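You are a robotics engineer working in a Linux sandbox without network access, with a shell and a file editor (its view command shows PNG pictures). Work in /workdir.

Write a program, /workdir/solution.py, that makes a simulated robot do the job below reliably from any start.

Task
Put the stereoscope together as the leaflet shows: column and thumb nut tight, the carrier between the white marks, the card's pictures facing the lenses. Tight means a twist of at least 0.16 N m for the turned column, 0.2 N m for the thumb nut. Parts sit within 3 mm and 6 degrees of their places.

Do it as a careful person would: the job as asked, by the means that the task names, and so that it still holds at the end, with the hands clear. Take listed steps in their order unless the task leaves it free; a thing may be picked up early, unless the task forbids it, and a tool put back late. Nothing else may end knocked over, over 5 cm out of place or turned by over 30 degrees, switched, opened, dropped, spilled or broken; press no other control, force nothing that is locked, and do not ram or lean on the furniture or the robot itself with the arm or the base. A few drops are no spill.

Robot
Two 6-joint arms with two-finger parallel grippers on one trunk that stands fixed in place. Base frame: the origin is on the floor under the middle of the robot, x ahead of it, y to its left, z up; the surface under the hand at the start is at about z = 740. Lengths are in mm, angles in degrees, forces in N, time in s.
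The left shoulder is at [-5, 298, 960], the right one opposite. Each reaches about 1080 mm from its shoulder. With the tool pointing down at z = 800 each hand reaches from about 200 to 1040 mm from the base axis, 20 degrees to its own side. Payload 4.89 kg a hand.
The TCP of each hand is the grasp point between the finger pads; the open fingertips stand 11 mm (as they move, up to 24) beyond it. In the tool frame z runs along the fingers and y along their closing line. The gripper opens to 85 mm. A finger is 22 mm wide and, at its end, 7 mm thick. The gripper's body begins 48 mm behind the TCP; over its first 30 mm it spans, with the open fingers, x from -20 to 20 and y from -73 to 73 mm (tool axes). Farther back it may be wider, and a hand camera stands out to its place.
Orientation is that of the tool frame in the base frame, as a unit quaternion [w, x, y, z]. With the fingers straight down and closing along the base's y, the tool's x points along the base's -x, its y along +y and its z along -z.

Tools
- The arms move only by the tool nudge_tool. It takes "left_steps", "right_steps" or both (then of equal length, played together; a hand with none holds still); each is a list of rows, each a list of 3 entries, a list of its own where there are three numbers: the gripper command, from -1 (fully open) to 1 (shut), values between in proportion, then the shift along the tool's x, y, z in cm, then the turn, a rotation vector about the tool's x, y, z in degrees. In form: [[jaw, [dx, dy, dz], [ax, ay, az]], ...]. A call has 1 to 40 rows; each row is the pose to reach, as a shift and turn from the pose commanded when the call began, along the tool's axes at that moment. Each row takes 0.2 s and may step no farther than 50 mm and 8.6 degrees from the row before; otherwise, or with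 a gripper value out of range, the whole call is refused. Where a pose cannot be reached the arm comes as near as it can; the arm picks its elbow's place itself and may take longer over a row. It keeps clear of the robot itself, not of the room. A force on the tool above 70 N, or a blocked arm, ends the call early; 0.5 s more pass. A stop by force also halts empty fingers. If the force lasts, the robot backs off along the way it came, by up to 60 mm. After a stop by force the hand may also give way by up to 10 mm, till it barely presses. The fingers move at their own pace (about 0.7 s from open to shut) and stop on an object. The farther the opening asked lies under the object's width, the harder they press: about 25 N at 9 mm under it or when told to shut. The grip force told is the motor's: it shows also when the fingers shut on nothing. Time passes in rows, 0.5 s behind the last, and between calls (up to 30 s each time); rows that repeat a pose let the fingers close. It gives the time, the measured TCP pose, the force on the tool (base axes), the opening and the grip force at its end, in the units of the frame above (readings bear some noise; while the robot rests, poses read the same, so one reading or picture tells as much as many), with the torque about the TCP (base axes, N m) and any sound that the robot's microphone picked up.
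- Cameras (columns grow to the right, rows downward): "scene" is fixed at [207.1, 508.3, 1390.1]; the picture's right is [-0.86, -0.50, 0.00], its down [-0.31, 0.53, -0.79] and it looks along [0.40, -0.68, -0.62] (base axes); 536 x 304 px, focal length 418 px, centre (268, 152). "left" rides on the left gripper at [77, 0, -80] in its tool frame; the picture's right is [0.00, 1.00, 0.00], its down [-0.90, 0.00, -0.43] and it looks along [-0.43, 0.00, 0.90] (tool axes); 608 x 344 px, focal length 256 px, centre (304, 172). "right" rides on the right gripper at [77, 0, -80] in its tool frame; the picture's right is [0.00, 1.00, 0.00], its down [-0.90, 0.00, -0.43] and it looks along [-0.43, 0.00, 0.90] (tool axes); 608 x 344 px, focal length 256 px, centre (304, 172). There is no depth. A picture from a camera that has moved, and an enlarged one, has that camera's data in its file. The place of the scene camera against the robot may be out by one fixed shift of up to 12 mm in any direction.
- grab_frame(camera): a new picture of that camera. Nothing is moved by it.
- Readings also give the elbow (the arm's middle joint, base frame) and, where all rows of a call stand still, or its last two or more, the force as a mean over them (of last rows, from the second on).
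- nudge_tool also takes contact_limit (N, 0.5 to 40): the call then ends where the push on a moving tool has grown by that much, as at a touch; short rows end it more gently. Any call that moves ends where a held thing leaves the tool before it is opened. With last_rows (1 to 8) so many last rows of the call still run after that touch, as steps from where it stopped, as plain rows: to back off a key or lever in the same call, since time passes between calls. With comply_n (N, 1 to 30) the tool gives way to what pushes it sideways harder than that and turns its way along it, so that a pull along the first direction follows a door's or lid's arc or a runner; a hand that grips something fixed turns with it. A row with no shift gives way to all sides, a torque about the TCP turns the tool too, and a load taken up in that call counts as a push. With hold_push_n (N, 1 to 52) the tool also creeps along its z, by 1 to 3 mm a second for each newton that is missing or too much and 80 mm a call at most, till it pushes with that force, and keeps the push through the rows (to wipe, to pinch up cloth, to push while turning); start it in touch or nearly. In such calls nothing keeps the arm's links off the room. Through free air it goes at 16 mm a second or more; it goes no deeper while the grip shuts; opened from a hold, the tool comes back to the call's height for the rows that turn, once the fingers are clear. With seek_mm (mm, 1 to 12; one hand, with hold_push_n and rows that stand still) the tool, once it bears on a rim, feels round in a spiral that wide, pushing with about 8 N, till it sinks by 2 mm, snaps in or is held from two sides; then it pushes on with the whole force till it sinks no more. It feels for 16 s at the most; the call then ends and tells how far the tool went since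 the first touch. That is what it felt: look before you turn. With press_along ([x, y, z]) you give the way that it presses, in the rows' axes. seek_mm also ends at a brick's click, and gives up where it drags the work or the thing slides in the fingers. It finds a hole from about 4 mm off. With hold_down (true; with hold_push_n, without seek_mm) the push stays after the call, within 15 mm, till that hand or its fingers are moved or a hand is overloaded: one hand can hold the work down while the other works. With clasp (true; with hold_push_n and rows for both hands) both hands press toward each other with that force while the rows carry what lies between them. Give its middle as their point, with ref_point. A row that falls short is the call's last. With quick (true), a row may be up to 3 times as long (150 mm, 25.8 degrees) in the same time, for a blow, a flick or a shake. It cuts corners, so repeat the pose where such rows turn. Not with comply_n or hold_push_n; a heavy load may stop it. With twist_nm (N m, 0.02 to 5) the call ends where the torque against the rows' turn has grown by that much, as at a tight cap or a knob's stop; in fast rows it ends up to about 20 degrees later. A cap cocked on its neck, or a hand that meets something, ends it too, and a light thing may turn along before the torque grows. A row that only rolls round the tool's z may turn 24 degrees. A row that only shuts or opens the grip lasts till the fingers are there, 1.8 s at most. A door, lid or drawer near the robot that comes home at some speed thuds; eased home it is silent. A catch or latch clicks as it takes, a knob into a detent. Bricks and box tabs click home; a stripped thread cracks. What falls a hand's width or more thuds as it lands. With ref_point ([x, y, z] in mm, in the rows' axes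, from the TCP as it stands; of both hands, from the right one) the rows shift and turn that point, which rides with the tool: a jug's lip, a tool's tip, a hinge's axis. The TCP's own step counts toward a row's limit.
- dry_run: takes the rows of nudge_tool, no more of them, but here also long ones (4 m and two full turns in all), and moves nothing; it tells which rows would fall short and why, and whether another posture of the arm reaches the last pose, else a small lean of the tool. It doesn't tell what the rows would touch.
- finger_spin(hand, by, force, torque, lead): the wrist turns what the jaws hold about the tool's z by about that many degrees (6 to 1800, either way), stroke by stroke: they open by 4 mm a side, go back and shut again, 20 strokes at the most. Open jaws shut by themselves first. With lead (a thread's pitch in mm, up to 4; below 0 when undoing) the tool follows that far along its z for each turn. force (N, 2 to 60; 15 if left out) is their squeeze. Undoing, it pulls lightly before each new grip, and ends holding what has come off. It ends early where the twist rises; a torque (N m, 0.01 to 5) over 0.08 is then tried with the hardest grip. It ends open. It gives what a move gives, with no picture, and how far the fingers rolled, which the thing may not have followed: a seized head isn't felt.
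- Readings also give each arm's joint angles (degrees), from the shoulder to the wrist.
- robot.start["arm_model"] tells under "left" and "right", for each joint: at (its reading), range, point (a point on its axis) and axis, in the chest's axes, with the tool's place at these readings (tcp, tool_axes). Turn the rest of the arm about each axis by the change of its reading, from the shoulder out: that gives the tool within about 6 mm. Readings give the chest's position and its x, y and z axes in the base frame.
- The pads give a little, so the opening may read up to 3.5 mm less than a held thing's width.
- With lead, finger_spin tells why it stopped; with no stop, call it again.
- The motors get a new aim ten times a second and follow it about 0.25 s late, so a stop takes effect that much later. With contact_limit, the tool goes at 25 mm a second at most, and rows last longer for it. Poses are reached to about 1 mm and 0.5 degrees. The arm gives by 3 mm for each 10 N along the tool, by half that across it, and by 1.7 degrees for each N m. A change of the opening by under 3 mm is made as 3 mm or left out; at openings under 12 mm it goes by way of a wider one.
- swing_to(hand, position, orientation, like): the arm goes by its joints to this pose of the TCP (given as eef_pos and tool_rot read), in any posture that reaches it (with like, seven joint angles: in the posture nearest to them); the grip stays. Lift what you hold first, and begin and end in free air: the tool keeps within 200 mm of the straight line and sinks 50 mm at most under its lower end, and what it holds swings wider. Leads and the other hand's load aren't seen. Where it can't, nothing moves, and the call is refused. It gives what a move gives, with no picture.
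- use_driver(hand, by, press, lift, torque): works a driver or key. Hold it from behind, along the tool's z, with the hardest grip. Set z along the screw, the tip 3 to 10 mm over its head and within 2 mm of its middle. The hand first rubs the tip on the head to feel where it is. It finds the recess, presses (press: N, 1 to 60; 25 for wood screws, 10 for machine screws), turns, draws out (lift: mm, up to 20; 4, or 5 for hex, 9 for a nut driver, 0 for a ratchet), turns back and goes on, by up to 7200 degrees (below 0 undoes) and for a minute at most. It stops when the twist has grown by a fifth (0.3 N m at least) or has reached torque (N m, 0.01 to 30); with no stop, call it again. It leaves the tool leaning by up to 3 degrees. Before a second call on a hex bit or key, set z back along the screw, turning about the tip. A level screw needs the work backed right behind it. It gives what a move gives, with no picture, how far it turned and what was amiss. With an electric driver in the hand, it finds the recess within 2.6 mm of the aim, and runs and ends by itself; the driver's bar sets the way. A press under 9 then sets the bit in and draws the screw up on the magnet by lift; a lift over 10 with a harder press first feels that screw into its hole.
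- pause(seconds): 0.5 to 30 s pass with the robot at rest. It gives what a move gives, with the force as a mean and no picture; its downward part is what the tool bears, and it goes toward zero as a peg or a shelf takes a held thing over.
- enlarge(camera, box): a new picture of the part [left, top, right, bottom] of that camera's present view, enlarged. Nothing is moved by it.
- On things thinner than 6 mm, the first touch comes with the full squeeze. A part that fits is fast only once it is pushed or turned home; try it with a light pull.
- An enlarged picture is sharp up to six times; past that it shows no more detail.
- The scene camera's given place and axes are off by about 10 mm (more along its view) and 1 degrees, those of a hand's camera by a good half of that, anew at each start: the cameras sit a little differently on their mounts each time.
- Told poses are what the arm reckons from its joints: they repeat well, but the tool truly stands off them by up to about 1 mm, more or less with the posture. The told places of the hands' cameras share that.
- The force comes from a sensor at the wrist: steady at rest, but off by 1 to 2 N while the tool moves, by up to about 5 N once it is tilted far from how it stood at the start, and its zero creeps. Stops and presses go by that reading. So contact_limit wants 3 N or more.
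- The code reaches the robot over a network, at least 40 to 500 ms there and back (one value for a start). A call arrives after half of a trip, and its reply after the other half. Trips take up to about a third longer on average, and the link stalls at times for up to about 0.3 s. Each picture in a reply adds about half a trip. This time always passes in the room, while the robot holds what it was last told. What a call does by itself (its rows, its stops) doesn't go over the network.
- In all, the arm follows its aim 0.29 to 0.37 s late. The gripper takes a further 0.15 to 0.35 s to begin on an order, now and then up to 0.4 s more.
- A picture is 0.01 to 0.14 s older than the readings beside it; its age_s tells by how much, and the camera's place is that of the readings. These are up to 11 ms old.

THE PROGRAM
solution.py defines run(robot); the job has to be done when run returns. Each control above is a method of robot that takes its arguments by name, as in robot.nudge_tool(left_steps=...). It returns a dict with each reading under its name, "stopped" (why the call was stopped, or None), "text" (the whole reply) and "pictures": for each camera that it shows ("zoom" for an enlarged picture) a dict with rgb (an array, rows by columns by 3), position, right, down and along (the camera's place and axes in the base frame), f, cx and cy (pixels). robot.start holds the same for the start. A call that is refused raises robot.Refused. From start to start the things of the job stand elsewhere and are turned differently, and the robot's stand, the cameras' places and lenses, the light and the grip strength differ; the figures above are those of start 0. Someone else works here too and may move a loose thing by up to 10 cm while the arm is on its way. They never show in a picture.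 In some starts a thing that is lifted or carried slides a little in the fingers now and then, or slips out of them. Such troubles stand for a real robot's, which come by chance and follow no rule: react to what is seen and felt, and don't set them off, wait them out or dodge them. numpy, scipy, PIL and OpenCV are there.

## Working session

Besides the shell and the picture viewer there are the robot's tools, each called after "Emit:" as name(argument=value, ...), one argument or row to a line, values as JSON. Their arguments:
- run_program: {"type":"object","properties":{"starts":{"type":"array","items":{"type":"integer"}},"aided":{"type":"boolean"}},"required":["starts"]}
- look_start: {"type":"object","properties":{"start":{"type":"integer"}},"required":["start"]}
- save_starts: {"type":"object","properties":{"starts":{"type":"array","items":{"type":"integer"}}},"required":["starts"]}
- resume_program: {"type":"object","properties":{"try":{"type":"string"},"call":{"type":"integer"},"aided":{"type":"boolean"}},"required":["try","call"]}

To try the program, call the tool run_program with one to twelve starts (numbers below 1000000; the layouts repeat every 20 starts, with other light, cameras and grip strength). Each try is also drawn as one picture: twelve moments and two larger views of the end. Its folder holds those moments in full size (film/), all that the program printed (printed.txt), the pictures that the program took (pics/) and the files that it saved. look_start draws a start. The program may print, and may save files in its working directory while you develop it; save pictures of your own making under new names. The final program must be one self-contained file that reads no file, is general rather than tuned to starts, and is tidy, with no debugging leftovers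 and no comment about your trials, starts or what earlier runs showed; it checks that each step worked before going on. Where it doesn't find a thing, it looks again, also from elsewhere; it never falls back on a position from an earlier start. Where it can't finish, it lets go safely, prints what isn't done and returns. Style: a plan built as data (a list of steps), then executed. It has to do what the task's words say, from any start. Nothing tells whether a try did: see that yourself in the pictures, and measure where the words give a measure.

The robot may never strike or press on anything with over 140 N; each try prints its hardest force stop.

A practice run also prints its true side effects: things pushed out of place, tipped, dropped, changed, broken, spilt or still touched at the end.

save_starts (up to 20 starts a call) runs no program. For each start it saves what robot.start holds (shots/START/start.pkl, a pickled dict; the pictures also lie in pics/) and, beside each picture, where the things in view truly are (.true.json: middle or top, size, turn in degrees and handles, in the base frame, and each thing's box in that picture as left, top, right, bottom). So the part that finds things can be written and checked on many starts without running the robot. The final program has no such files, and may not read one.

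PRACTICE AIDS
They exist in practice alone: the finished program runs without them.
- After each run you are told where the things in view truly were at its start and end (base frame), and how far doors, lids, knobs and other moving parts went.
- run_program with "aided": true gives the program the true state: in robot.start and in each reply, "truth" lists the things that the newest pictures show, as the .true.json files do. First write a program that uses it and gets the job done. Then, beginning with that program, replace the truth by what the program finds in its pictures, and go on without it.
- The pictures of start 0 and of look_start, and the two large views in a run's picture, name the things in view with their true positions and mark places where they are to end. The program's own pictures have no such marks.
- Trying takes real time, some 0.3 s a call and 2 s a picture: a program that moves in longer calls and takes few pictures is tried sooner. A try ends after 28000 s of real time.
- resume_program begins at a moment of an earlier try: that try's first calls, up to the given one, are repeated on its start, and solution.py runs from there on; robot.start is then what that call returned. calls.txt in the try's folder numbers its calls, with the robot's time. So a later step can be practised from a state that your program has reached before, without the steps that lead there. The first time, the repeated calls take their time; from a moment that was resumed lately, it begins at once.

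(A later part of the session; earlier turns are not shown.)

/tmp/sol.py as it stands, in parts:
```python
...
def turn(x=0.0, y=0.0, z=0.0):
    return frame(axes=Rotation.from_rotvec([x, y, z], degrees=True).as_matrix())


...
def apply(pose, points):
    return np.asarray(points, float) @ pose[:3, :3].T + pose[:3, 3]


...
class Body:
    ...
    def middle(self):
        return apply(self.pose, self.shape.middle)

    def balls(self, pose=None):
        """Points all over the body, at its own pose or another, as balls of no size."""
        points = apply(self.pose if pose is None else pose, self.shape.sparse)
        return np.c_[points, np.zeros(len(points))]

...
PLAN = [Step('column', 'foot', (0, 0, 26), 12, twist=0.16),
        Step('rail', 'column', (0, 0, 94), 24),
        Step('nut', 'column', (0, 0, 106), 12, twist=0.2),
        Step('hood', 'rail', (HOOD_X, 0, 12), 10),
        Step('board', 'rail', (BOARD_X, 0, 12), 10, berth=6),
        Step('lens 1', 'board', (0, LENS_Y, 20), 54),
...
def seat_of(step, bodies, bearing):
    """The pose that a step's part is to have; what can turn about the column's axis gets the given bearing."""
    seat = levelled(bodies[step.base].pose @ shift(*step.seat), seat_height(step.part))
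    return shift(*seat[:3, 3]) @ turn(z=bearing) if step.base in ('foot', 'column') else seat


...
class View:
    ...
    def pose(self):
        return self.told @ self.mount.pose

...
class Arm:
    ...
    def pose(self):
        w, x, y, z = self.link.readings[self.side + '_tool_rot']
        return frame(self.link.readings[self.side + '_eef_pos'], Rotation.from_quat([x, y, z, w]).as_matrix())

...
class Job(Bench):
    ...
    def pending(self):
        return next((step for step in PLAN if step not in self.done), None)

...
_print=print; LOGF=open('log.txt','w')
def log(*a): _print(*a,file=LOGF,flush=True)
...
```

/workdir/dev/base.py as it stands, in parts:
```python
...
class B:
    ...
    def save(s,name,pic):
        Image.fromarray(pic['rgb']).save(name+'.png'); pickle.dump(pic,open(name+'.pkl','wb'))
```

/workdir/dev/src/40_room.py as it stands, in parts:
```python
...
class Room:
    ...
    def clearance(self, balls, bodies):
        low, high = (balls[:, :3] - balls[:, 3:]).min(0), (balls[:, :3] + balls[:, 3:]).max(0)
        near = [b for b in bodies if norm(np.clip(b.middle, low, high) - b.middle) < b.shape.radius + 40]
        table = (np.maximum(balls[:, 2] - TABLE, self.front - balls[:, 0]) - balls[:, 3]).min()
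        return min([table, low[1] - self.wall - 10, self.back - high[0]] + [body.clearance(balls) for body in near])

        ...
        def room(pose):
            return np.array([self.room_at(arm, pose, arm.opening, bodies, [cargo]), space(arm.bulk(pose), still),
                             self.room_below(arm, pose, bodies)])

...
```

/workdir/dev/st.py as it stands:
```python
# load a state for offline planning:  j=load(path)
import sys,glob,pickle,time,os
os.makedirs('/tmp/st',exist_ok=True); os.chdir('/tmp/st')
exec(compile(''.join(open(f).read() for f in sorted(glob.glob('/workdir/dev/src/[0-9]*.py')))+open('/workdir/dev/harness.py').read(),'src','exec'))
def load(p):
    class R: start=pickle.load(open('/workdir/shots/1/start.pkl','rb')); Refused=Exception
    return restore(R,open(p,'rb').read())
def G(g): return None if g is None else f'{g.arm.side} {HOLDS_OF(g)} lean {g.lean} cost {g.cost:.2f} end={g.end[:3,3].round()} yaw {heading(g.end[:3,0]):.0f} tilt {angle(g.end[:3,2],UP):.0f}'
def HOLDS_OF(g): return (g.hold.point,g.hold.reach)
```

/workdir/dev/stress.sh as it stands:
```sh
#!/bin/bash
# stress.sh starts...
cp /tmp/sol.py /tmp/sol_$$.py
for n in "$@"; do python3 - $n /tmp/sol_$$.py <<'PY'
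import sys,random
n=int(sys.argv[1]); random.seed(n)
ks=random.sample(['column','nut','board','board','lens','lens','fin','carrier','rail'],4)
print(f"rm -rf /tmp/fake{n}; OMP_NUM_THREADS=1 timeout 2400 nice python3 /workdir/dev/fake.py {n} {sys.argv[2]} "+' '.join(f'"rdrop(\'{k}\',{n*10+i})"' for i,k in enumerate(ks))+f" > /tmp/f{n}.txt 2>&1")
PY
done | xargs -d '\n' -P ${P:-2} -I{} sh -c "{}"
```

```bash
cd /workdir; grep -v "^    call" runs/047_start155/log.txt | grep -i "nut\|====\|lower\|carrier" | cut -c1-215 | head -70
```

```text
  examine#18 nut n=1 e=0.86 c=0.56 d=[ 0.4 -0.7 -0.   0.  -0.  -0.2] at=[ 662.6 -386.6  739.5] yaw=-15.0 tilt=0.0 ERR=[ 0.6  0.4 -0.5] T-78/0
  confirm#19 nut n=2 0.89 last=0.90 d=[-0.3  0.4  0.6 -0.  -0.   1.3] at=[ 662.2 -386.3  740.1] yaw=16.3 tilt=0.0 ERR=[0.2 0.7 0.1] T-78/0
  confirm#20 nut n=3 0.91 last=0.92 d=[-0.1  0.   0.1 -0.  -0.   1.6] at=[ 662.1 -386.3  740.3] yaw=17.9 tilt=0.0 ERR=[0.1 0.7 0.3] T-78/0
  grip#21 nut share=0.94/0.96 change=[ 0. -0.  0.  0.  0. -0.] seen-grip=[-0.3 -0.  -0.2  0.  -0.1  0.1] TRUE-in-tool=[-4.2 -0.1 22.3] est=[-3.9  0.  21.5] T179/90 est-110/90
  lower: 0.0 [ 0.   0.2  0.   0.   0.2 -0.1] 
  examine#22 nut n=1 e=0.69 c=0.59 d=[ 0.2 -4.   0.1  1.8 -1.4  0. ] at=[ 556.  -164.9  753.5] yaw=88.9 tilt=91.4 ERR=[-0.3  1.1 -0.7] T179/90
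  examine#23 nut n=1 e=0.68 c=0.65 d=[ 0.1 -0.1  0.4  0.5 -1.1 -0. ] at=[ 555.9 -164.5  753.6] yaw=90.6 tilt=92.5 ERR=[-0.4  1.5 -0.7] T179/90
  confirm#24 nut n=2 0.74 last=0.74 d=[-0.6 -0.3  0.1  0.8  0.7 -0.1] at=[ 556.1 -164.3  754.1] yaw=-87.8 tilt=93.2 ERR=[-0.   1.7 -0.2] T179/90
  confirm#25 nut n=3 0.77 last=0.81 d=[-0.   0.1 -0.1  1.2 -0.2  0.2] at=[ 556.  -164.4  754.2] yaw=-91.5 tilt=93.0 ERR=[-0.   1.6 -0.2] T179/90
  grip#26 nut share=0.76/0.88 change=[ 0.  0.  0. -0.  0. -0.] seen-grip=[-0.1 -0.1  1.1  0.1 -0.8 -0.1] TRUE-in-tool=[-4.9 -0.4 20.7] est=[-4.7  0.  21.4] T127/178 est-165/180
  lower: 0.2 [-0.1 -0.4 -0.2  0.1  0.3  0.2] 
  examine#27 carrier n=1 e=0.72 c=0.45 d=[ 0.3  0.4 -0.4  0.  -0.   0. ] at=[831.8  95.6 739.4] yaw=-2.5 tilt=0.0 ERR=[-0.2  1.6 -0.6] T-2/0
  confirm#28 carrier n=2 0.72 last=0.82 d=[-0.1 -1.   0.4  0.2  0.1  0.2] at=[831.6  94.6 739.8] yaw=-2.2 tilt=0.2 ERR=[-0.3  0.5 -0.2] T-2/0
  confirm#29 carrier n=3 0.75 last=0.82 d=[-0.  -0.1 -0.   0.   0.1  0.1] at=[831.6  94.6 739.7] yaw=-2.2 tilt=0.3 ERR=[-0.3  0.4 -0.3] T-2/0
  grip#30 carrier share=0.86/0.85 change=[ 0. -0.  0.  0. -0.  0.] seen-grip=[ 0.5  0.3 -0.3  0.1  0.3  0.2] TRUE-in-tool=[  7.8 -86.6  29.3] est=[  8.2 -86.8  29.8] T179/108 est-180/108
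  lower: 0.3 [-0.3  0.2 -0.1 -0.   0.3 -0.2] 
  examine carrier n=8 e=0.79 c=0.57 d=[-0.2  0.6  1.1 -0.4 -0.3  0.3] at=[ 413.5 -297.4  761.6] yaw=179.0 tilt=107.3 ERR=[ 0.1  0.8 -0.1] T-180/107
  examine nut n=8 e=0.29 c=0.25 d=[ 7.   2.9  0.2  0.  -0.   0.2] at=[ 568.9 -152.6  740.2] yaw=-164.8 tilt=0.0 ERR=[8.9 6.4 0.2] T127/180
  examine nut n=8 e=0.25 c=0.29 d=[ 9.7  2.2 -0.3  0.  -0.   0.2] at=[ 769.  -237.3  871.7] yaw=22.6 tilt=0.0 ERR=[209.  -78.3 131.7] T127/180
  examine nut n=8 e=0.71 c=0.44 d=[ 0.2 -0.1 -2.  -0.   0.  -0.1] at=[ 561.2 -158.1  738. ] yaw=-15.1 tilt=0.0 ERR=[ 1.2  0.9 -2. ] T127/180
  find_fallen: nut e=0.71 c=0.44 at=[ 561.2 -158.1  738. ] yaw=-15.1 tilt=0.0 ERR=[ 1.2  0.9 -2. ] T127/180 
===== nut t 429.0 call 181
  examine#32 nut n=1 e=0.70 c=0.53 d=[-1.5  1.1 -0.2  0.   0.   0.1] at=[ 560.  -156.7  739.8] yaw=-14.9 tilt=0.0 ERR=[-0.   2.3 -0.2] T127/180
  confirm#33 nut n=2 0.69 last=0.67 d=[-0.4 -1.2 -1.6 -0.  -0.  -0.9] at=[ 559.9 -158.   738.2] yaw=14.2 tilt=0.0 ERR=[-0.1  1.  -1.8] T127/180
  confirm#34 nut n=3 0.75 last=0.72 d=[ 0.1 -0.2 -1.1 -0.   0.   0. ] at=[ 560.  -158.2  737.1] yaw=14.2 tilt=0.0 ERR=[-0.   0.8 -2.9] T127/180
  grip#35 nut share=0.73/0.49 change=[-0.9 -0.2 -0.8 -0.1  5.6 -0. ] seen-grip=[-1.2 -0.  -0.6  0.   0.6 -0. ] TRUE-in-tool=[ 0.1  0.2 20.2] est=[-0.2 -0.2 21.2] T-84/180 est163/5
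#### nut: the nut has tilted in the fingers
  grip#36 nut share=0.72/0.49 change=[ 0.  0.  0.  0. -0.  0.] seen-grip=[-1.2 -0.  -0.6  0.   0.6 -0. ] TRUE-in-tool=[-0.6 -0.4 20. ] est=[-0.2 -0.2 21.2] T127/174 est14/0
  lower: 0.2 [ 0.1  0.6  0.2  0.1  0.  -0.2] 
  examine carrier n=8 e=0.79 c=0.59 d=[ 0.6 -0.1  0.1 -0.1 -0.9  0.5] at=[ 413.5 -297.4  761.2] yaw=178.6 tilt=106.7 ERR=[ 0.2  0.8 -0.2] T-180/107
  examine nut n=8 e=0.72 c=0.43 d=[ 1.3  0.1 -2.2 -0.   0.   0.3] at=[ 561.1 -157.2  738. ] yaw=14.4 tilt=0.1 ERR=[ 0.1  0.8 -2. ] T126/180
  examine nut n=8 e=0.72 c=0.46 d=[ 0.7 -2.1 -2.1 -0.   0.  -0.1] at=[ 561.2 -157.2  737.9] yaw=-15.1 tilt=0.0 ERR=[ 0.2  0.8 -2.1] T126/180
  find_fallen: nut e=0.72 c=0.46 at=[ 561.2 -157.2  737.9] yaw=-15.1 tilt=0.0 ERR=[ 0.2  0.8 -2.1] T126/180 
===== nut t 525.0 call 226
  examine#38 nut n=1 e=0.69 c=0.53 d=[-1.3  1.2 -0.2  0.   0.   0. ] at=[ 560.2 -155.7  739.8] yaw=-15.1 tilt=0.0 ERR=[-0.8  2.3 -0.2] T126/180
  confirm#39 nut n=2 0.67 last=0.65 d=[-0.5 -1.3 -1.8 -0.  -0.  -0.6] at=[ 560.  -157.1  738. ] yaw=14.3 tilt=0.0 ERR=[-1.   0.9 -2. ] T126/180
  confirm#40 nut n=3 0.49 last=0.07 d=[ 0.  0.  0. -0. -0.  0.] at=[ 560.  -157.1  738. ] yaw=14.3 tilt=0.0 ERR=[56.  -8.1 -2. ] T122/180
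#### nut: the nut is not where it was
  examine carrier n=8 e=0.78 c=0.60 d=[ 0.3 -0.3 -0.4 -0.2 -0.6  0.4] at=[ 413.3 -297.5  761.6] yaw=178.8 tilt=107.0 ERR=[0.1 0.8 0.1] T-180/107
  examine nut n=8 e=0.03 c=0.02 d=[ 1.7 -0.  -0.1  0.  -0.   0. ] at=[ 561.7 -156.7  738. ] yaw=14.3 tilt=0.0 ERR=[57.7 -7.7 -2. ] T122/180
  examine nut n=8 e=0.27 c=0.29 d=[10.   1.4 -0.1  0.  -0.   0. ] at=[ 769.6 -237.9  871.9] yaw=22.4 tilt=0.0 ERR=[265.6 -88.9 131.9] T122/180
  examine nut n=8 e=0.68 c=0.42 d=[ 1.5 -2.1 -2.  -0.  -0.  -0.1] at=[ 504.9 -148.4  738. ] yaw=-15.1 tilt=0.0 ERR=[ 0.9  0.6 -2. ] T122/180
  find_fallen: nut e=0.68 c=0.42 at=[ 504.9 -148.4  738. ] yaw=-15.1 tilt=0.0 ERR=[ 0.9  0.6 -2. ] T122/180 
===== nut t 596.7 call 258
  examine#42 nut n=1 e=0.68 c=0.52 d=[-1.5  1.5 -0.2  0.   0.   0.3] at=[ 503.9 -146.5  739.8] yaw=-14.9 tilt=0.0 ERR=[-0.1  2.5 -0.2] T122/180
  confirm#43 nut n=2 0.69 last=0.66 d=[-0.5 -1.3 -1.8 -0.  -0.  -0.6] at=[ 503.8 -147.9  738. ] yaw=14.5 tilt=0.0 ERR=[-0.2  1.1 -2. ] T122/180
  confirm#44 nut n=3 0.77 last=0.75 d=[ 0.1 -0.2 -1.2 -0.   0.  -0.1] at=[ 503.9 -148.1  736.8] yaw=14.5 tilt=0.0 ERR=[-0.1  0.9 -3.2] T122/180
  grip#45 nut share=0.72/0.51 change=[-0.9 -0.  -0.9  0.   5.6 -0. ] seen-grip=[-1.4  0.  -0.6 -0.   0.4  0. ] TRUE-in-tool=[ 0.4  0.4 20.6] est=[ 0.3 -0.  21.2] T-89/180 est164/5
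#### nut: the nut has tilted in the fingers
  grip#46 nut share=0.72/0.51 change=[ 0.  0.  0.  0. -0. -0.] seen-grip=[-1.4  0.  -0.6 -0.   0.4  0. ] TRUE-in-tool=[-0.5 -0.3 20.9] est=[ 0.3 -0.  21.2] T122/174 est15/0
  lower: 0.4 [ 0.1  0.6  0.4 -0.  -0.2  0.1] 
  examine carrier n=8 e=0.78 c=0.59 d=[ 0.  -0.1 -0.1 -0.1 -0.4  0.5] at=[ 413.5 -297.3  761.7] yaw=178.7 tilt=107.2 ERR=[0.2 0.8 0.1] T-180/107
  examine nut n=8 e=0.67 c=0.43 d=[ 1.1 -0.4 -2.1  0.   0.   0.2] at=[ 505.  -147.6  738.3] yaw=14.8 tilt=0.2 ERR=[ 0.   0.4 -1.7] T122/180
  examine nut n=8 e=0.68 c=0.42 d=[-1.4 -2.1 -1.9 -0.   0.  -0.2] at=[ 505.1 -147.6  738.1] yaw=-15.2 tilt=0.0 ERR=[ 0.1  0.4 -1.9] T122/180
  find_fallen: nut e=0.68 c=0.42 at=[ 505.1 -147.6  738.1] yaw=-15.2 tilt=0.0 ERR=[ 0.1  0.4 -1.9] T122/180 
===== nut t 702.4 call 304
  examine#48 nut n=1 e=0.68 c=0.52 d=[-1.4  1.2 -0.2  0.   0.   0.2] at=[ 504.1 -146.1  739.8] yaw=-15.1 tilt=0.0 ERR=[-0.9  1.9 -0.2] T122/180
  confirm#49 nut n=2 0.71 last=0.67 d=[-0.4 -1.2 -1.8 -0.  -0.  -0.8] at=[ 504.  -147.4  738. ] yaw=14.2 tilt=0.0 ERR=[-1.   0.6 -2. ] T122/180
  confirm#50 nut n=3 0.78 last=0.77 d=[ 0.  -0.2 -1.1  0.  -0.   0.1] at=[ 504.1 -147.5  736.9] yaw=14.2 tilt=0.0 ERR=[-0.9  0.5 -3.1] T122/180
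  grip#51 nut share=0.74/0.53 change=[-1.  -0.  -0.7 -0.   5.6 -0. ] seen-grip=[-1.  -0.  -0.9  0.   0.5  0. ] TRUE-in-tool=[ 0.5  0.4 20. ] est=[ 0.3 -0.  21.2] T-89/180 est163/6
#### nut: the nut has tilted in the fingers
  grip#52 nut share=0.71/0.53 change=[ 0.  0.  0.  0. -0.  0.] seen-grip=[-1.  -0.  -0.9  0.   0.5  0. ] TRUE-in-tool=[-0.7 -1.  20.1] est=[ 0.3 -0.  21.2] T122/174 est14/0
  lower: 0.4 [ 0.1  0.1  0.4 -0.  -0.1  0.3] 
  examine carrier n=8 e=0.78 c=0.56 d=[ 0.  -0.1 -0.1 -0.2 -0.6  0.5] at=[ 413.5 -297.3  761.7] yaw=178.4 tilt=107.0 ERR=[0.2 0.9 0.3] T-180/107
  examine nut n=8 e=0.68 c=0.40 d=[ 1.2  0.1 -2.  -0.   0.  -0.2] at=[ 505.3 -147.   738.4] yaw=14.3 tilt=0.1 ERR=[ 0.3  1.  -1.6] T121/180
  examine nut n=8 e=0.23 c=0.28 d=[ 2.5 -4.   0.3  0.   0.   0.1] at=[ 764.7 -245.8  872.3] yaw=22.5 tilt=0.0 ERR=[259.7 -97.8 132.3] T121/180
  examine nut n=8 e=0.69 c=0.41 d=[-1.3 -1.5 -1.9 -0.  -0.   0.1] at=[ 505.3 -147.1  738.1] yaw=-14.9 tilt=0.0 ERR=[ 0.3  0.9 -1.9] T121/180
  examine nut n=8 e=0.47 c=0.41 d=[-0.5 -4.   2.3  4.2 -0.1  0. ] at=[ 445.5 -204.8  753.7] yaw=-67.7 tilt=89.9 ERR=[-59.2 -63.8   6.7] T121/180
  examine nut n=8 e=0.57 c=0.46 d=[  0.7  -2.3  13.5 177.2  -0.1   2.9] at=[ 507.2 -152.9  752.6] yaw=-70.0 tilt=91.8 ERR=[-0.6  1.5  5.3] T121/180
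  examine nut n=8 e=0.66 c=0.43 d=[  -0.7   -0.1   14.7 -180.     0.4   -0. ] at=[ 504.6 -147.   752.8] yaw=-15.2 tilt=180.0 ERR=[-0.4  1.  -1.2] T121/180
```

```bash
cd /workdir; for n in $(seq 320 359); do [ -s /tmp/f$n.txt ] && { echo "== $n"; grep -v "held thing left\|slipped out\|put together" /tmp/f$n.txt | cut -c1-150 | uniq -c | tail -n 22; }; done
```

```text
== 320
      1 FAKE drop nut rest 0 [ 465. -189.  747.] gap 27 call 173
      1 FAKE drop board rest 1 [ 512. -226.  749.] gap 1 call 300
      3 FAKE presses on board
      1 FAKE drop lens rest 1 [ 504. -225.  743.] gap 19 call 491
      1 FAKE presses on lens
      1 FAKE: lens let go 147 above its rest call 600
      1 lens 1: the lens does not show on the board
      1 lens 1: the lens is not on the board
      1 FAKE presses on lens
      1 Not done: lens 1, lens 2, fin, carrier, card
      1 FAKE END 320 placed 5 sim 1305 calls 658 pics 215 cpu 311 ['lens let go 147 above its rest']
== 321
      1 FAKE drop nut rest 1 [ 643. -154.  753.] gap 3 call 113
      1 FAKE presses on nut
      1 FAKE drop board rest 1 [ 588. -284.  749.] gap 3 call 296
      3 FAKE presses on board
      1 FAKE drop lens rest 1 [ 689. -400.  743.] gap 2 call 491
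      1 FAKE presses on lens
      1 FAKE: lens let go 147 above its rest call 599
      1 lens 1: the lens does not show on the board
      1 lens 1: the lens is not on the board
      1 lens 1: there is no way to get at the lens
      1 Not done: lens 1, lens 2, fin, carrier, card
      1 FAKE END 321 placed 5 sim 1289 calls 649 pics 216 cpu 350 ['lens let go 147 above its rest']
== 322
      1 FAKE drop nut rest 1 [533. -47. 753.] gap 40 call 128
      1 FAKE drop board rest 1 [630. -86. 749.] gap 29 call 276
      1 FAKE presses on board
      1 FAKE drop fin rest 0 [ 659. -101.  770.] gap 15 call 459
      6 fin: there is no way to get at the fin
      1 Not done: fin, carrier, card
      1 FAKE END 322 placed 7 sim 1083 calls 565 pics 196 cpu 322 []
== 323
      1 FAKE drop nut rest 0 [ 563. -207.  747.] gap 17 call 109
      1 FAKE drop board rest 1 [ 789. -185.  749.] gap 13 call 236
      6 FAKE presses on board
      1 Not done: board, lens 1, lens 2, fin, carrier, card
      1 FAKE END 323 placed 4 sim 822 calls 408 pics 132 cpu 209 []
== 324
      1 FAKE drop board rest 1 [ 495. -166.  749.] gap 16 call 182
      1 FAKE presses on board
      1 FAKE drop lens rest 1 [ 516. -116.  743.] gap 25 call 291
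      1 FAKE presses on lens
      1 FAKE: lens let go 147 above its rest call 397
      1 lens 1: the lens does not show on the board
      1 lens 1: the lens is not on the board
      1 FAKE presses on lens
      1 Not done: lens 1, lens 2, fin, carrier, card
      1 FAKE END 324 placed 5 sim 907 calls 457 pics 154 cpu 218 ['lens let go 147 above its rest']
== 325
      1 FAKE drop column rest 1 [ 710. -278.  756.] gap 6 call 45
      1 FAKE presses on column
      1 FAKE drop rail rest 0 [ 575. -275.  751.] gap 7 call 170
      1 FAKE drop board rest 1 [ 598. -339.  749.] gap 1 call 306
      1 FAKE presses on board
      1 FAKE drop lens rest 0 [ 612. -369.  773.] gap 16 call 424
      6 lens 1: there is no way to get at the lens
      1 Not done: lens 1, lens 2, fin, carrier, card
      1 FAKE END 325 placed 5 sim 1017 calls 528 pics 193 cpu 450 []
== 326
      1 FAKE drop nut rest 0 [ 793. -176.  747.] gap 5 call 114
      1 FAKE presses on nut
      1 FAKE drop board rest 1 [ 645. -113.  749.] gap 38 call 265
      1 FAKE drop carrier rest 0 [ 699. -327.  769.] gap 15 call 443
      1 FAKE END 326 placed 10 sim 1043 calls 530 pics 181 cpu 260 []
== 327
      1 FAKE drop column rest 1 [ 441. -290.  756.] gap 8 call 61
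      1 FAKE drop board rest 1 [ 453. -288.  749.] gap 4 call 293
      2 FAKE presses on board
      1 FAKE drop lens rest 1 [ 408. -262.  743.] gap 11 call 436
      6 lens 1: there is no way to get at the lens
      1 Not done: lens 1, lens 2, fin, carrier, card
      1 FAKE END 327 placed 5 sim 1043 calls 540 pics 190 cpu 359 []
== 328
      1 FAKE drop rail rest 0 [ 909. -139.  751.] gap 3 call 85
      1 FAKE drop board rest 0 [ 611. -122.  777.] gap 40 call 214
      1 FAKE presses on lens
      1 FAKE drop lens rest 0 [ 732. -304.  773.] gap 6 call 300
      5 lens 1: there is no way to get at the lens
      1 Not done: lens 1, lens 2, fin, carrier, card
      1 FAKE END 328 placed 5 sim 827 calls 427 pics 164 cpu 318 []
== 330
      1 FAKE drop column rest 1 [ 658. -218.  756.] gap 7 call 43
      1 FAKE presses on column
      1 FAKE drop nut rest 1 [ 598. -255.  753.] gap 40 call 189
      1 FAKE drop board rest 1 [ 874. -256.  749.] gap 28 call 310
      1 FAKE presses on board
      1 FAKE drop lens rest 1 [ 841. -202.  743.] gap 17 call 442
      6 lens 1: there is no way to get at the lens
      1 Not done: lens 1, lens 2, fin, carrier, card
      1 FAKE END 330 placed 5 sim 1063 calls 554 pics 199 cpu 335 []
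```

```bash
cd /workdir; pkill -f stress.sh; pkill -f xargs; pkill -f fake.py; for n in 328 324 327; do echo == $n; grep -v "^    call" /tmp/fake$n/log.txt | awk '/===== lens/{f=1} f' | grep -v "examine \|confirm\|weigh\|follow_rail\|survey" | cut -c1-200 | head -32; done
```

```text
== 328
===== lens 1 t 510.9 call 258
  stages: 8 [(90, 90), (135, 90), (180, 90), (-135, 90), (-90, 90), (-45, 90), (0, 90), (45, 90)] cpu=6.5
  sweep: None 
  drag: right at [ 728. -386.  836.] z [ 0.5  -0.   -0.87] way [-147.12   29.26    0.  ] cpu=4.2
  find_fallen: lens e=0.77 c=0.92 at=[ 594.2 -343.7  746. ] yaw=-20.5 tilt=0.1 ERR=[0.2 0.3 0. ] T-20/0 
===== lens 1 t 564.7 call 283
  examine#54 lens n=1 e=0.76 c=0.93 d=[-0.8 -0.1  0.4  0.   0.1  0.5] at=[ 593.4 -343.5  746.4] yaw=-19.9 tilt=0.1 ERR=[-0.6  0.5  0.4] T-20/0
  take: right (0, 0, 60) reach 11 lean 0 cost 0.35 opening 5.0 share 0.83 TRUE-in-tool=[ 0.4  0.3 40.1] est=[-0.2  0.  40.1] T-20/0 est160/0 
  grip#57 lens share=0.89/0.83 change=[ 0.  0.  0. -0. -0.  0.] seen-grip=[ 0.   0.5  0.7 -0.1 -0.  -0. ] TRUE-in-tool=[-12.6  -9.8 274.9] est=[-0.2  0.  40.1] T3/0 est85/0
#### lens 1: the right arm was stopped (the held thing left the tool)
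  find_fallen: lens e=0.77 c=0.89 at=[ 732.  -303.8  740.2] yaw=3.4 tilt=0.0 ERR=[-0.   0.2  0.2] T3/0 cpu=8.1
===== lens 1 t 640.1 call 325
  stages: 8 [(90, 90), (135, 90), (180, 90), (-135, 90), (-90, 90), (-45, 90), (0, 90), (45, 90)] cpu=7.2
  sweep: None 
#### lens 1: there is no way to get at the lens
  find_fallen: lens e=0.76 c=0.88 at=[ 731.9 -303.9  740.3] yaw=3.4 tilt=0.1 ERR=[0.  0.1 0.3] T3/0 cpu=8.1
===== lens 1 t 685.5 call 350
  stages: 8 [(90, 90), (135, 90), (180, 90), (-135, 90), (-90, 90), (-45, 90), (0, 90), (45, 90)] cpu=6.9
  sweep: None 
#### lens 1: there is no way to get at the lens
  find_fallen: lens e=0.76 c=0.88 at=[ 732.  -303.9  740.2] yaw=3.4 tilt=0.1 ERR=[0.1 0.1 0.2] T3/0 cpu=7.3
===== lens 1 t 731.3 call 375
  stages: 8 [(90, 90), (135, 90), (180, 90), (-135, 90), (-90, 90), (-45, 90), (0, 90), (45, 90)] cpu=6.9
  sweep: None 
#### lens 1: there is no way to get at the lens
  find_fallen: lens e=0.76 c=0.88 at=[ 732.  -303.9  740.2] yaw=3.3 tilt=0.2 ERR=[0.1 0.1 0.2] T3/0 cpu=7.4
===== lens 1 t 777.1 call 400
  stages: 8 [(90, 90), (135, 90), (180, 90), (-135, 90), (-90, 90), (-45, 90), (0, 90), (45, 90)] cpu=7.1
  sweep: None 
#### lens 1: there is no way to get at the lens
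  find_fallen: lens e=0.76 c=0.89 at=[ 732.  -303.9  740.2] yaw=3.3 tilt=0.2 ERR=[0.1 0.1 0.2] T3/0 cpu=8.2
===== lens 1 t 822.9 call 425
== 324
===== lens 1 t 543.2 call 268
  examine#53 lens n=1 e=0.73 c=0.87 d=[ 0.2 -0.3  0.4 -0.1 -0.3 -0.5] at=[ 697.4 -420.2  746.4] yaw=-4.7 tilt=0.4 ERR=[ 0.2 -0.1  0.4] T-4/0
  take: right (0, 0, 60) reach 11 lean 0 cost 0.42 opening 5.0 share 0.63 TRUE-in-tool=[ 0.1 -0.  40.2] est=[ 0.   0.  40.2] T-4/0 est-4/0 
  grip#56 lens share=0.87/0.63 change=[ 0.  0.  0. -0. -0.  0.] seen-grip=[-0.  -0.4  0.4 -0.6  0.   0. ] TRUE-in-tool=[ 0.3  0.4 40.2] est=[ 0.   0.  40.2] T-180/0 est-180/0
#### lens 1: the lens has slipped out of the fingers
  find_fallen: lens e=0.79 c=0.89 at=[531.4 -86.9 742.6] yaw=-44.7 tilt=89.4 ERR=[ 0.3 -0.2 -0. ] T63/90 
===== lens 1 t 614.2 call 308
  stages: 8 [(90, 90), (135, 90), (180, 90), (-135, 90), (-90, 90), (-45, 90), (0, 90), (45, 90)] cpu=9.2
  sweep: None 
  drag: right at [523. -96. 770.] z [-0.35 -0.61 -0.71] way [-29.26 147.12   0.  ] 
  find_fallen: lens e=0.76 c=0.90 at=[502.4  60.3 743.4] yaw=139.7 tilt=90.3 ERR=[ 0.3 -0.1  0.2] T63/90 
===== lens 1 t 666.8 call 333
  stages: 6 [(90, 90), (135, 90), (180, 90), (-135, 90), (-90, 90), (45, 90)] cpu=8.2
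  examine#58 lens n=1 e=0.77 c=0.87 d=[-0.5 -0.3  0.   0.1 -0.   1.1] at=[502.1  60.4 743.5] yaw=-27.6 tilt=90.0 ERR=[-0.   0.1  0.5] T63/90
  take: right (0, 0, 33) reach 1.5 lean 90 cost 1.39 opening 33.0 share 0.78 TRUE-in-tool=[ 8.7  0.4 21.7] est=[ 8.8  0.  21.7] T63/90 est63/90 
  grip#61 lens share=0.75/0.78 change=[ 0.  0.  0.  0. -0.  0.] seen-grip=[ 0.5 -0.   0.2  0.  -0.2 -0. ] TRUE-in-tool=[ 8.7  0.1 21.8] est=[ 8.8  0.  21.7] T0/90 est180/90
  lower: 0.1 [ 0.1  0.  -0.   0.   0.   0. ] 
===== lens 1 t 705.5 call 353
  stages: 6 [(90, 0), (120, 0), (150, 0), (180, 0), (-150, 0), (-120, 0)] 
  examine#62 lens n=1 e=0.80 c=0.87 d=[ 0.6  0.1 -0.1  0.  -0.   1. ] at=[593.1  14.1 743.6] yaw=91.8 tilt=90.0 ERR=[0.1 0.1 0.6] T0/90
  take: right (0, 0, 33) reach 1.5 lean 45 cost 2.70 opening 33.0 share 0.78 TRUE-in-tool=[ 8.8  0.1 21.7] est=[ 8.8  0.  21.7] T0/90 est93/90 
  grip#65 lens share=0.83/0.78 change=[-0.  0.  0. -0. -0.  0.] seen-grip=[ 0.3 -0.   1.3 -0.  -0.   0. ] TRUE-in-tool=[ 8.8 -0.1 21.6] est=[ 8.8  0.  21.7] T0/180 est0/0
  lower: 0.2 [-0.   0.   0.2  0.   0.1  0. ] 
===== lens 1 t 744.6 call 372
  examine#67 lens n=1 e=0.79 c=0.93 d=[-0.6 -0.   0.5 -0.   0.3  0.1] at=[559.4  14.  740.5] yaw=0.1 tilt=0.3 ERR=[-0.4 -0.   0.5] T0/180
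  take: right (0, 0, 60) reach 4 lean 0 cost 0.49 opening 5.0 share 0.83 TRUE-in-tool=[-0.7 -0.5 47.1] est=[-0.6  0.  47.1] T0/180 est-180/0 
  grip#70 lens share=0.89/0.83 change=[-0.  0.  0. -0. -0. -0.] seen-grip=[-0.   0.3  0.6 -0.   0.   0. ] TRUE-in-tool=[-0.6  0.2 47.1] est=[-0.6  0.  47.1] T0/180 est180/0
  lower: -5.0 [-0.  -0.1 -5.  -0.  -0.   0. ] 
  examine#72 lens n=1 e=0.34 c=0.27 d=[-0.5  0.3  0.   0.  -0.  -1.9] at=[ 522.6 -128.6  892. ] yaw=-1.9 tilt=0.0 ERR=[ -0.4   0.4 152. ] T0/180
  examine#73 lens n=1 e=0.60 c=0.25 d=[ 3.1 -4.2  3.9  1.3  1.3 -3.5] at=[ 520.  -124.7  890.9] yaw=176.5 tilt=1.8 ERR=[ -3.8   5.  150.8] T0/180
  examine#74 lens n=2 e=0.13 c=0.09 d=[ 0.7 -0.1 -0.  -0.  -0.   0.2] at=[ 523.7 -129.1  892. ] yaw=0.2 tilt=0.0 ERR=[  0.7  -0.1 152. ] T0/180
  examine#75 lens n=2 e=0.32 c=0.15 d=[-4.8  1.1 -2.1  1.2 -0.8  0.7] at=[ 527.9 -130.   884.9] yaw=-179.3 tilt=1.4 ERR=[  5.3  -0.3 144.9] T0/180
== 327
===== lens 1 t 838.1 call 414
  examine#74 lens n=1 e=0.79 c=0.83 d=[ 0.2  0.3  0.5 -0.2  0.3  1.1] at=[ 656.9 -396.   746.5] yaw=-2.2 tilt=0.4 ERR=[0.1 0.1 0.5] T-3/0
  take: right (0, 0, 60) reach 11 lean 0 cost 0.47 opening 5.0 share 0.63 TRUE-in-tool=[ 0.1 -0.1 40.5] est=[ 0.   0.  40.5] T-3/0 est-3/0 
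  grip#77 lens share=0.83/0.63 change=[ 0.  0.  0.  0. -0. -0.] seen-grip=[-0.  -0.4  0.4 -0.5  0.   0. ] TRUE-in-tool=[ 0.2 -0.3 40.3] est=[ 0.   0.  40.5] T80/0 est80/0
#### lens 1: the lens has slipped out of the fingers
  find_fallen: lens e=0.81 c=0.89 at=[ 412.1 -294.6  743.4] yaw=-145.1 tilt=90.6 ERR=[0.2 0.2 0.1] T-83/90 
===== lens 1 t 903.3 call 453
  stages: 8 [(90, 90), (135, 90), (180, 90), (-135, 90), (-90, 90), (-45, 90), (0, 90), (45, 90)] cpu=5.3
  sweep: None 
#### lens 1: there is no way to get at the lens
  find_fallen: lens e=0.82 c=0.90 at=[ 412.1 -294.5  743.6] yaw=-139.7 tilt=90.7 ERR=[0.2 0.3 0.2] T-83/90 
===== lens 1 t 930.5 call 470
  stages: 8 [(90, 90), (135, 90), (180, 90), (-135, 90), (-90, 90), (-45, 90), (0, 90), (45, 90)] cpu=4.8
  sweep: None 
#### lens 1: there is no way to get at the lens
  find_fallen: lens e=0.81 c=0.89 at=[ 412.1 -294.5  743.6] yaw=-145.4 tilt=90.6 ERR=[0.2 0.2 0.3] T-83/90 
===== lens 1 t 957.7 call 487
  stages: 8 [(90, 90), (135, 90), (180, 90), (-135, 90), (-90, 90), (-45, 90), (0, 90), (45, 90)] cpu=4.6
  sweep: None 
#### lens 1: there is no way to get at the lens
  find_fallen: lens e=0.81 c=0.89 at=[ 412.1 -294.6  743.5] yaw=-147.8 tilt=90.6 ERR=[0.2 0.2 0.1] T-83/90 
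===== lens 1 t 984.9 call 504
  stages: 8 [(90, 90), (135, 90), (180, 90), (-135, 90), (-90, 90), (-45, 90), (0, 90), (45, 90)] cpu=5.3
  sweep: None 
#### lens 1: there is no way to get at the lens
  find_fallen: lens e=0.82 c=0.89 at=[ 412.1 -294.5  743.5] yaw=-147.7 tilt=90.5 ERR=[0.2 0.2 0.2] T-83/90 
===== lens 1 t 1012.1 call 521
  stages: 8 [(90, 90), (135, 90), (180, 90), (-135, 90), (-90, 90), (-45, 90), (0, 90), (45, 90)] cpu=5.0
  sweep: None 
#### lens 1: there is no way to get at the lens
  find_fallen: lens e=0.82 c=0.89 at=[ 412.  -294.5  743.6] yaw=-135.1 tilt=90.7 ERR=[0.1 0.3 0.2] T-83/90 
===== lens 1 t 1039.3 call 538
```

```bash
cd /workdir; cat >> dev/st.py <<'EOF'

def plot(j,label='',extra=()):
    im=np.full((420,420,3),230,np.uint8); P=lambda p:np.rint(np.c_[(280-p[:,1])*.45,(1150-p[:,0])*.45]*16).astype(np.int32)
    for k,b in sorted(j.bodies.items(),key=lambda kb:kb[1].middle[2]):
        col=(220,40,40) if j.pending and k==j.pending.part else (60,60,200) if b.pose[2,3]>830 else (90,90,90)
        for pc in b.shape.pieces: cv2.polylines(im,[cv2.convexHull(P(apply(b.pose,pc.points)))],True,col,1,cv2.LINE_AA,4)
    cv2.line(im,(int((280-j.room.wall)*.45),0),(int((280-j.room.wall)*.45),420),(0,120,0)); cv2.line(im,(0,int(826*.45)),(420,int(826*.45)),(0,120,0))
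    cv2.putText(im,label,(3,14),0,.5,(0,0,0),1); return im
EOF
cat > /tmp/a.py <<'EOF'
exec(open('/workdir/dev/st.py').read())
ps=['/tmp/fake328/state_258_lens1.pkl','/tmp/fake328/state_325_lens1.pkl','/tmp/fake327/state_453_lens1.pkl']+[sorted(glob.glob(f'/tmp/fake{n}/state_*_{k}.pkl'))[-1] for n,k in ((330,'lens1'),(325,'lens1'),(321,'lens1'),(322,'fin'),(323,'board'))]
os.makedirs('/tmp/hard',exist_ok=True)
ims=[]
for i,p in enumerate(ps):
    os.system(f'cp {p} /tmp/hard/h{i}.pkl'); j=load(p); ims.append(plot(j,f'{i} '+p[5:]))
Image.fromarray(np.vstack([np.hstack(ims[:4]),np.hstack(ims[4:])])).save('/tmp/m.png')
EOF
python3 /tmp/a.py; grep "drag\|find_fallen" /tmp/fake323/log.txt | cut -c1-150
```

```text
  find_fallen: nut e=0.77 c=0.89 at=[ 562.8 -206.8  740.1] yaw=-15.0 tilt=0.0 ERR=[-0.2  0.2  0.1] T-49/0 
  find_fallen: board e=0.77 c=0.89 at=[ 752.7 -177.3  751.3] yaw=167.1 tilt=93.2 ERR=[-0.1  0.3  0.2] T-11/93 cpu=9.3
  drag: right at [ 792. -192.  780.] z [-0.25  0.43 -0.87] way [-49.89 -33.33   0.  ] 
  find_fallen: board e=0.71 c=0.90 at=[ 703.  -210.6  751.2] yaw=165.9 tilt=93.1 ERR=[0.2 0.1 0.1] T-11/93 
  drag: right at [ 742. -225.  780.] z [-0.25  0.43 -0.87] way [49.89 33.33  0.  ] 
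  find_fallen: board e=0.77 c=0.90 at=[ 752.8 -177.3  751.3] yaw=171.0 tilt=93.0 ERR=[0.  0.3 0.4] T-11/93 cpu=8.1
  drag: left at [ 803. -158.  774.] z [-0.   -0.85 -0.53] way [-33.33  49.89   0.  ] cpu=2.7
  find_fallen: board e=0.67 c=0.91 at=[ 719.6 -127.3  750.8] yaw=169.2 tilt=93.1 ERR=[-0.2  0.3 -0.2] T-11/93 
  drag: right at [ 802. -106.  776.] z [-0.35  0.61 -0.71] way [-11.71 -58.85   0.  ] 
  find_fallen: board e=0.72 c=0.90 at=[ 707.9 -186.2  751.2] yaw=167.7 tilt=93.2 ERR=[0.1 0.4 0.1] T-11/93 
  drag: right at [ 790. -165.  776.] z [-0.35  0.61 -0.71] way [11.71 58.85  0.  ] cpu=2.1
  find_fallen: board e=0.67 c=0.90 at=[ 719.6 -127.3  750.8] yaw=167.6 tilt=93.1 ERR=[-0.2  0.3 -0.2] T-11/93 
  drag: left at [ 769. -108.  774.] z [-0.   -0.85 -0.53] way [ 33.33 -49.89   0.  ] cpu=2.1
```

View /tmp/m.png

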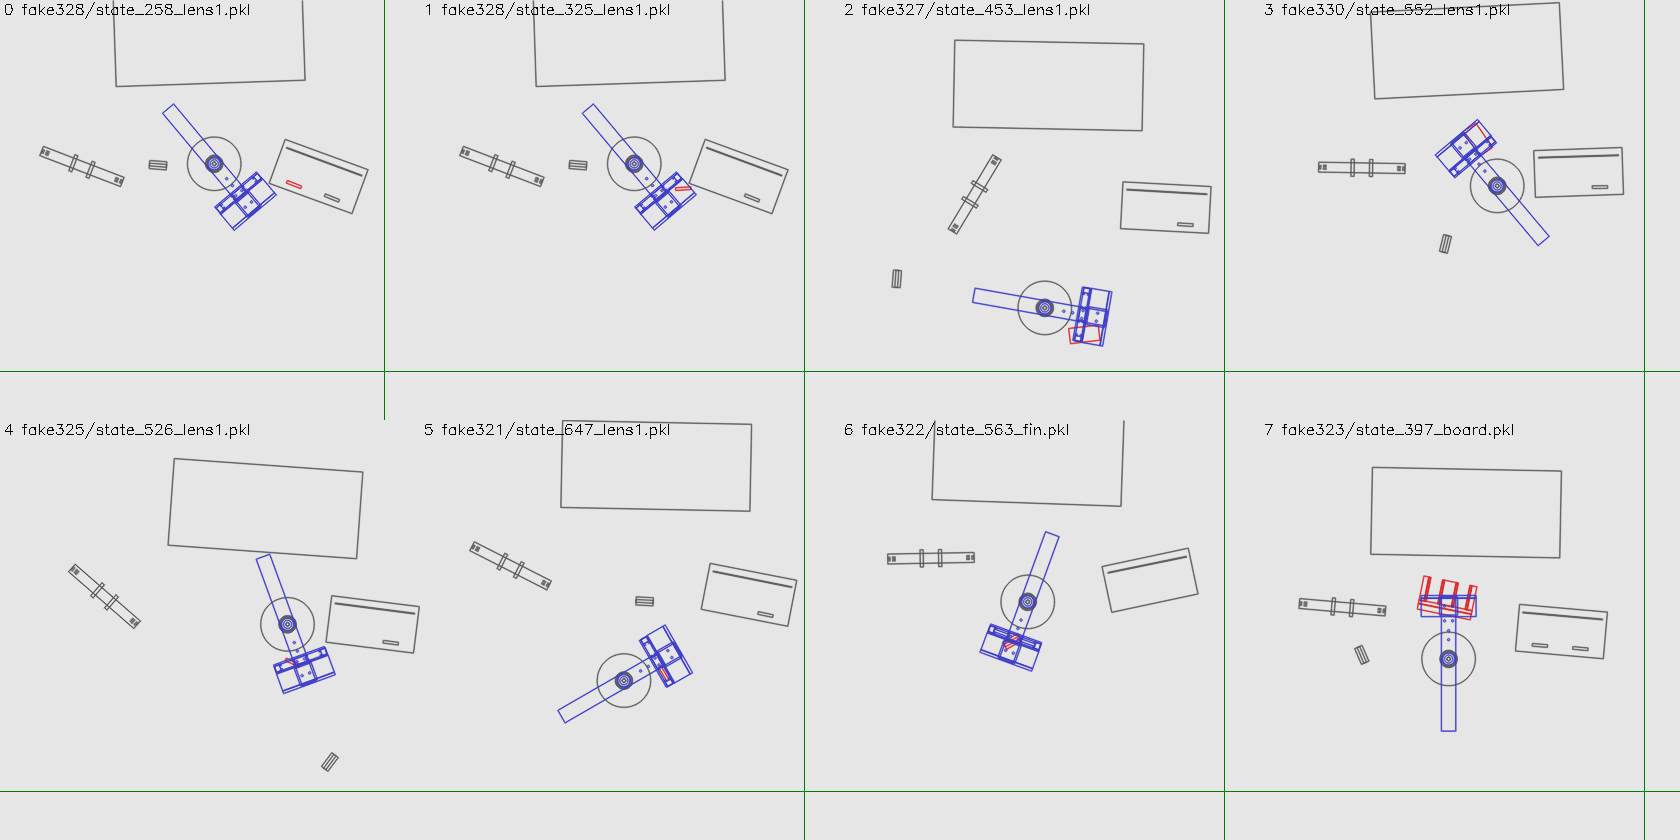

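```bash
cd /workdir; for d in runs/041_start* runs/045_start*; do echo -n "${d#runs/} "; grep "choose_bearing\|follow_rail" $d/log.txt | sed 's/.*choose_bearing: \([0-9.]*\).*/B\1/; s/.*follow_rail.*yaw=\([-0-9.]*\).*/\1/' | uniq | head -4 | tr '\n' ' '; grep "take:" $d/log.txt | sed 's/.*cost \([0-9.]*\).*/\1/' | tr '\n' ' '; echo; done; ls /tmp/fake328/state*rail*
```

```text
041_start140 B80.0 68.9 1.15 3.88 0.00 1.23 1.58 0.16 0.60 0.19 0.33 1.10 0.09 0.19 0.74 
041_start141 B120.0 111.2 0.01 0.57 0.16 0.02 0.15 1.09 1.69 0.31 0.74 1.32 
041_start142 B340.0 -25.5 0.01 0.80 1.61 0.15 0.05 0.22 0.29 0.44 1.69 0.11 1.38 0.87 
041_start143 B180.0 177.5 0.01 0.39 0.16 0.15 0.28 0.48 1.24 0.01 0.33 0.31 
041_start144 B0.0 -7.7 0.01 0.49 0.16 0.11 0.24 0.39 1.19 1.03 0.36 0.86 
041_start145 B20.0 11.4 0.00 0.43 0.52 0.29 0.25 0.55 0.41 1.78 0.61 0.28 0.91 
041_start146 B40.0 36.8 36.7 36.8 0.00 0.50 0.15 0.42 2.01 0.34 1.12 1.70 0.09 1.42 1.53 1.35 
041_start147 B80.0 79.7 73.8 2.70 0.01 1.24 0.23 0.46 0.26 0.23 0.32 1.67 0.15 0.23 0.87 
045_start148 B40.0 31.0 0.00 0.31 0.52 0.74 0.15 0.10 0.23 0.39 1.70 0.34 0.29 0.99 
045_start149 B160.0 160.0 151.9 0.01 0.46 0.46 0.30 0.25 0.43 1.13 0.39 0.24 0.20 
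045_start150 B220.0 -146.2 0.01 0.30 0.53 0.16 0.28 0.23 0.36 1.76 0.04 0.30 0.91 
045_start151 B40.0 28.7 28.9 29.0 0.01 0.51 0.15 0.25 0.40 0.52 1.32 
045_start152 B120.0 114.6 3.09 0.00 0.56 0.16 0.15 0.16 1.04 1.60 0.11 0.38 0.41 0.15 0.71 
045_start153 B0.0 -4.4 0.01 0.47 1.57 0.16 0.32 0.27 0.43 1.80 0.01 0.28 0.94 
045_start154 B180.0 168.2 0.00 0.46 0.16 0.21 3.37 0.32 0.40 1.16 0.04 0.30 0.85 
045_start155 B20.0 10.4 0.00 0.48 0.16 0.26 0.30 1.26 2.33 0.09 0.99 1.56 
045_start156 B80.0 70.0 1.10 2.69 0.01 0.55 0.15 0.22 0.32 0.30 1.66 0.11 0.35 0.82 
045_start157 B240.0 -130.2 0.00 0.54 0.16 0.18 0.21 0.27 1.65 1.08 0.22 0.88 
045_start158 B180.0 168.1 3.02 0.01 0.42 0.16 0.25 0.25 0.41 1.78 0.17 0.94 0.89 
045_start159 B200.0 -163.3 0.01 0.45 0.17 1.01 0.29 0.40 0.57 1.26 0.46 0.31 0.36 
/tmp/fake328/state_064_rail.pkl
/tmp/fake328/state_104_rail.pkl
```

```bash
cd /workdir; cat > /tmp/a.py <<'EOF'
exec(open('/workdir/dev/st.py').read())
import re
def costs(self,bearing,tw):
    bodies={name: replace(body) for name, body in self.bodies.items()}; out=[]
    for step in PLAN[1:]:
        part, seat = bodies[step.part], seat_of(step, bodies, bearing)
        others = [body for body in bodies.values() if body is not part] + self.room.fences
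        if step.part not in('rail','nut'):
            grasp = self.room.grasp(part, [seat], step.rise, others)
            detour = grasp or self.room.grasp(part, [seat], step.rise, others, start=seat)
            fixed = [bodies[name] for name in ('leaflet', 'holder', 'card') if bodies[name] is not part]
            c=self.room.clearance(part.balls(seat), fixed)
            if not grasp: out.append(f'{step.part}:'+('stage' if detour else 'NONE'))
            if c<15: out.append(f'{step.part}:close{c:.0f}')
        if step.part == 'nut': bodies['rail'].pose = bodies['rail'].pose @ turn(z=tw)
        part.pose = seat
    return ','.join(out) or '-'
for d in sorted(glob.glob('/workdir/runs/04[15]_start*'))[int(sys.argv[1])::2]:
    j=load(sorted(glob.glob(d+'/state_*_rail.pkl'))[0]); B=float(re.findall(r'choose_bearing: ([0-9.]+)',open(d+'/log.txt').read())[0])
    _print(d[-3:],B,' | '.join(costs(j,B,tw) for tw in (0,-3,-8,-13,-16)),flush=True)
EOF
(python3 /tmp/a.py 0 > /tmp/o0 & python3 /tmp/a.py 1 > /tmp/o1; wait); sort /tmp/o0 /tmp/o1
```

```text
140 80.0 - | - | - | - | -
141 120.0 - | - | - | - | -
142 340.0 - | - | - | - | -
143 180.0 - | - | - | - | -
144 0.0 fin:stage | fin:stage | - | - | -
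145 20.0 - | - | - | - | -
146 40.0 board:stage | board:stage | board:stage | board:stage | board:stage
147 80.0 - | - | - | - | -
148 40.0 lens 1:stage | lens 1:stage | - | - | -
149 160.0 - | - | - | - | -
150 220.0 - | - | - | - | -
151 40.0 - | - | - | - | -
152 120.0 - | - | - | - | -
153 0.0 - | - | - | - | -
154 180.0 board:stage | board:stage | board:stage | board:stage | board:stage
155 20.0 - | - | - | - | -
156 80.0 - | - | - | - | -
157 240.0 - | - | - | - | -
158 180.0 - | - | - | - | -
159 200.0 hood:stage | hood:stage | hood:stage | hood:stage | hood:stage
```

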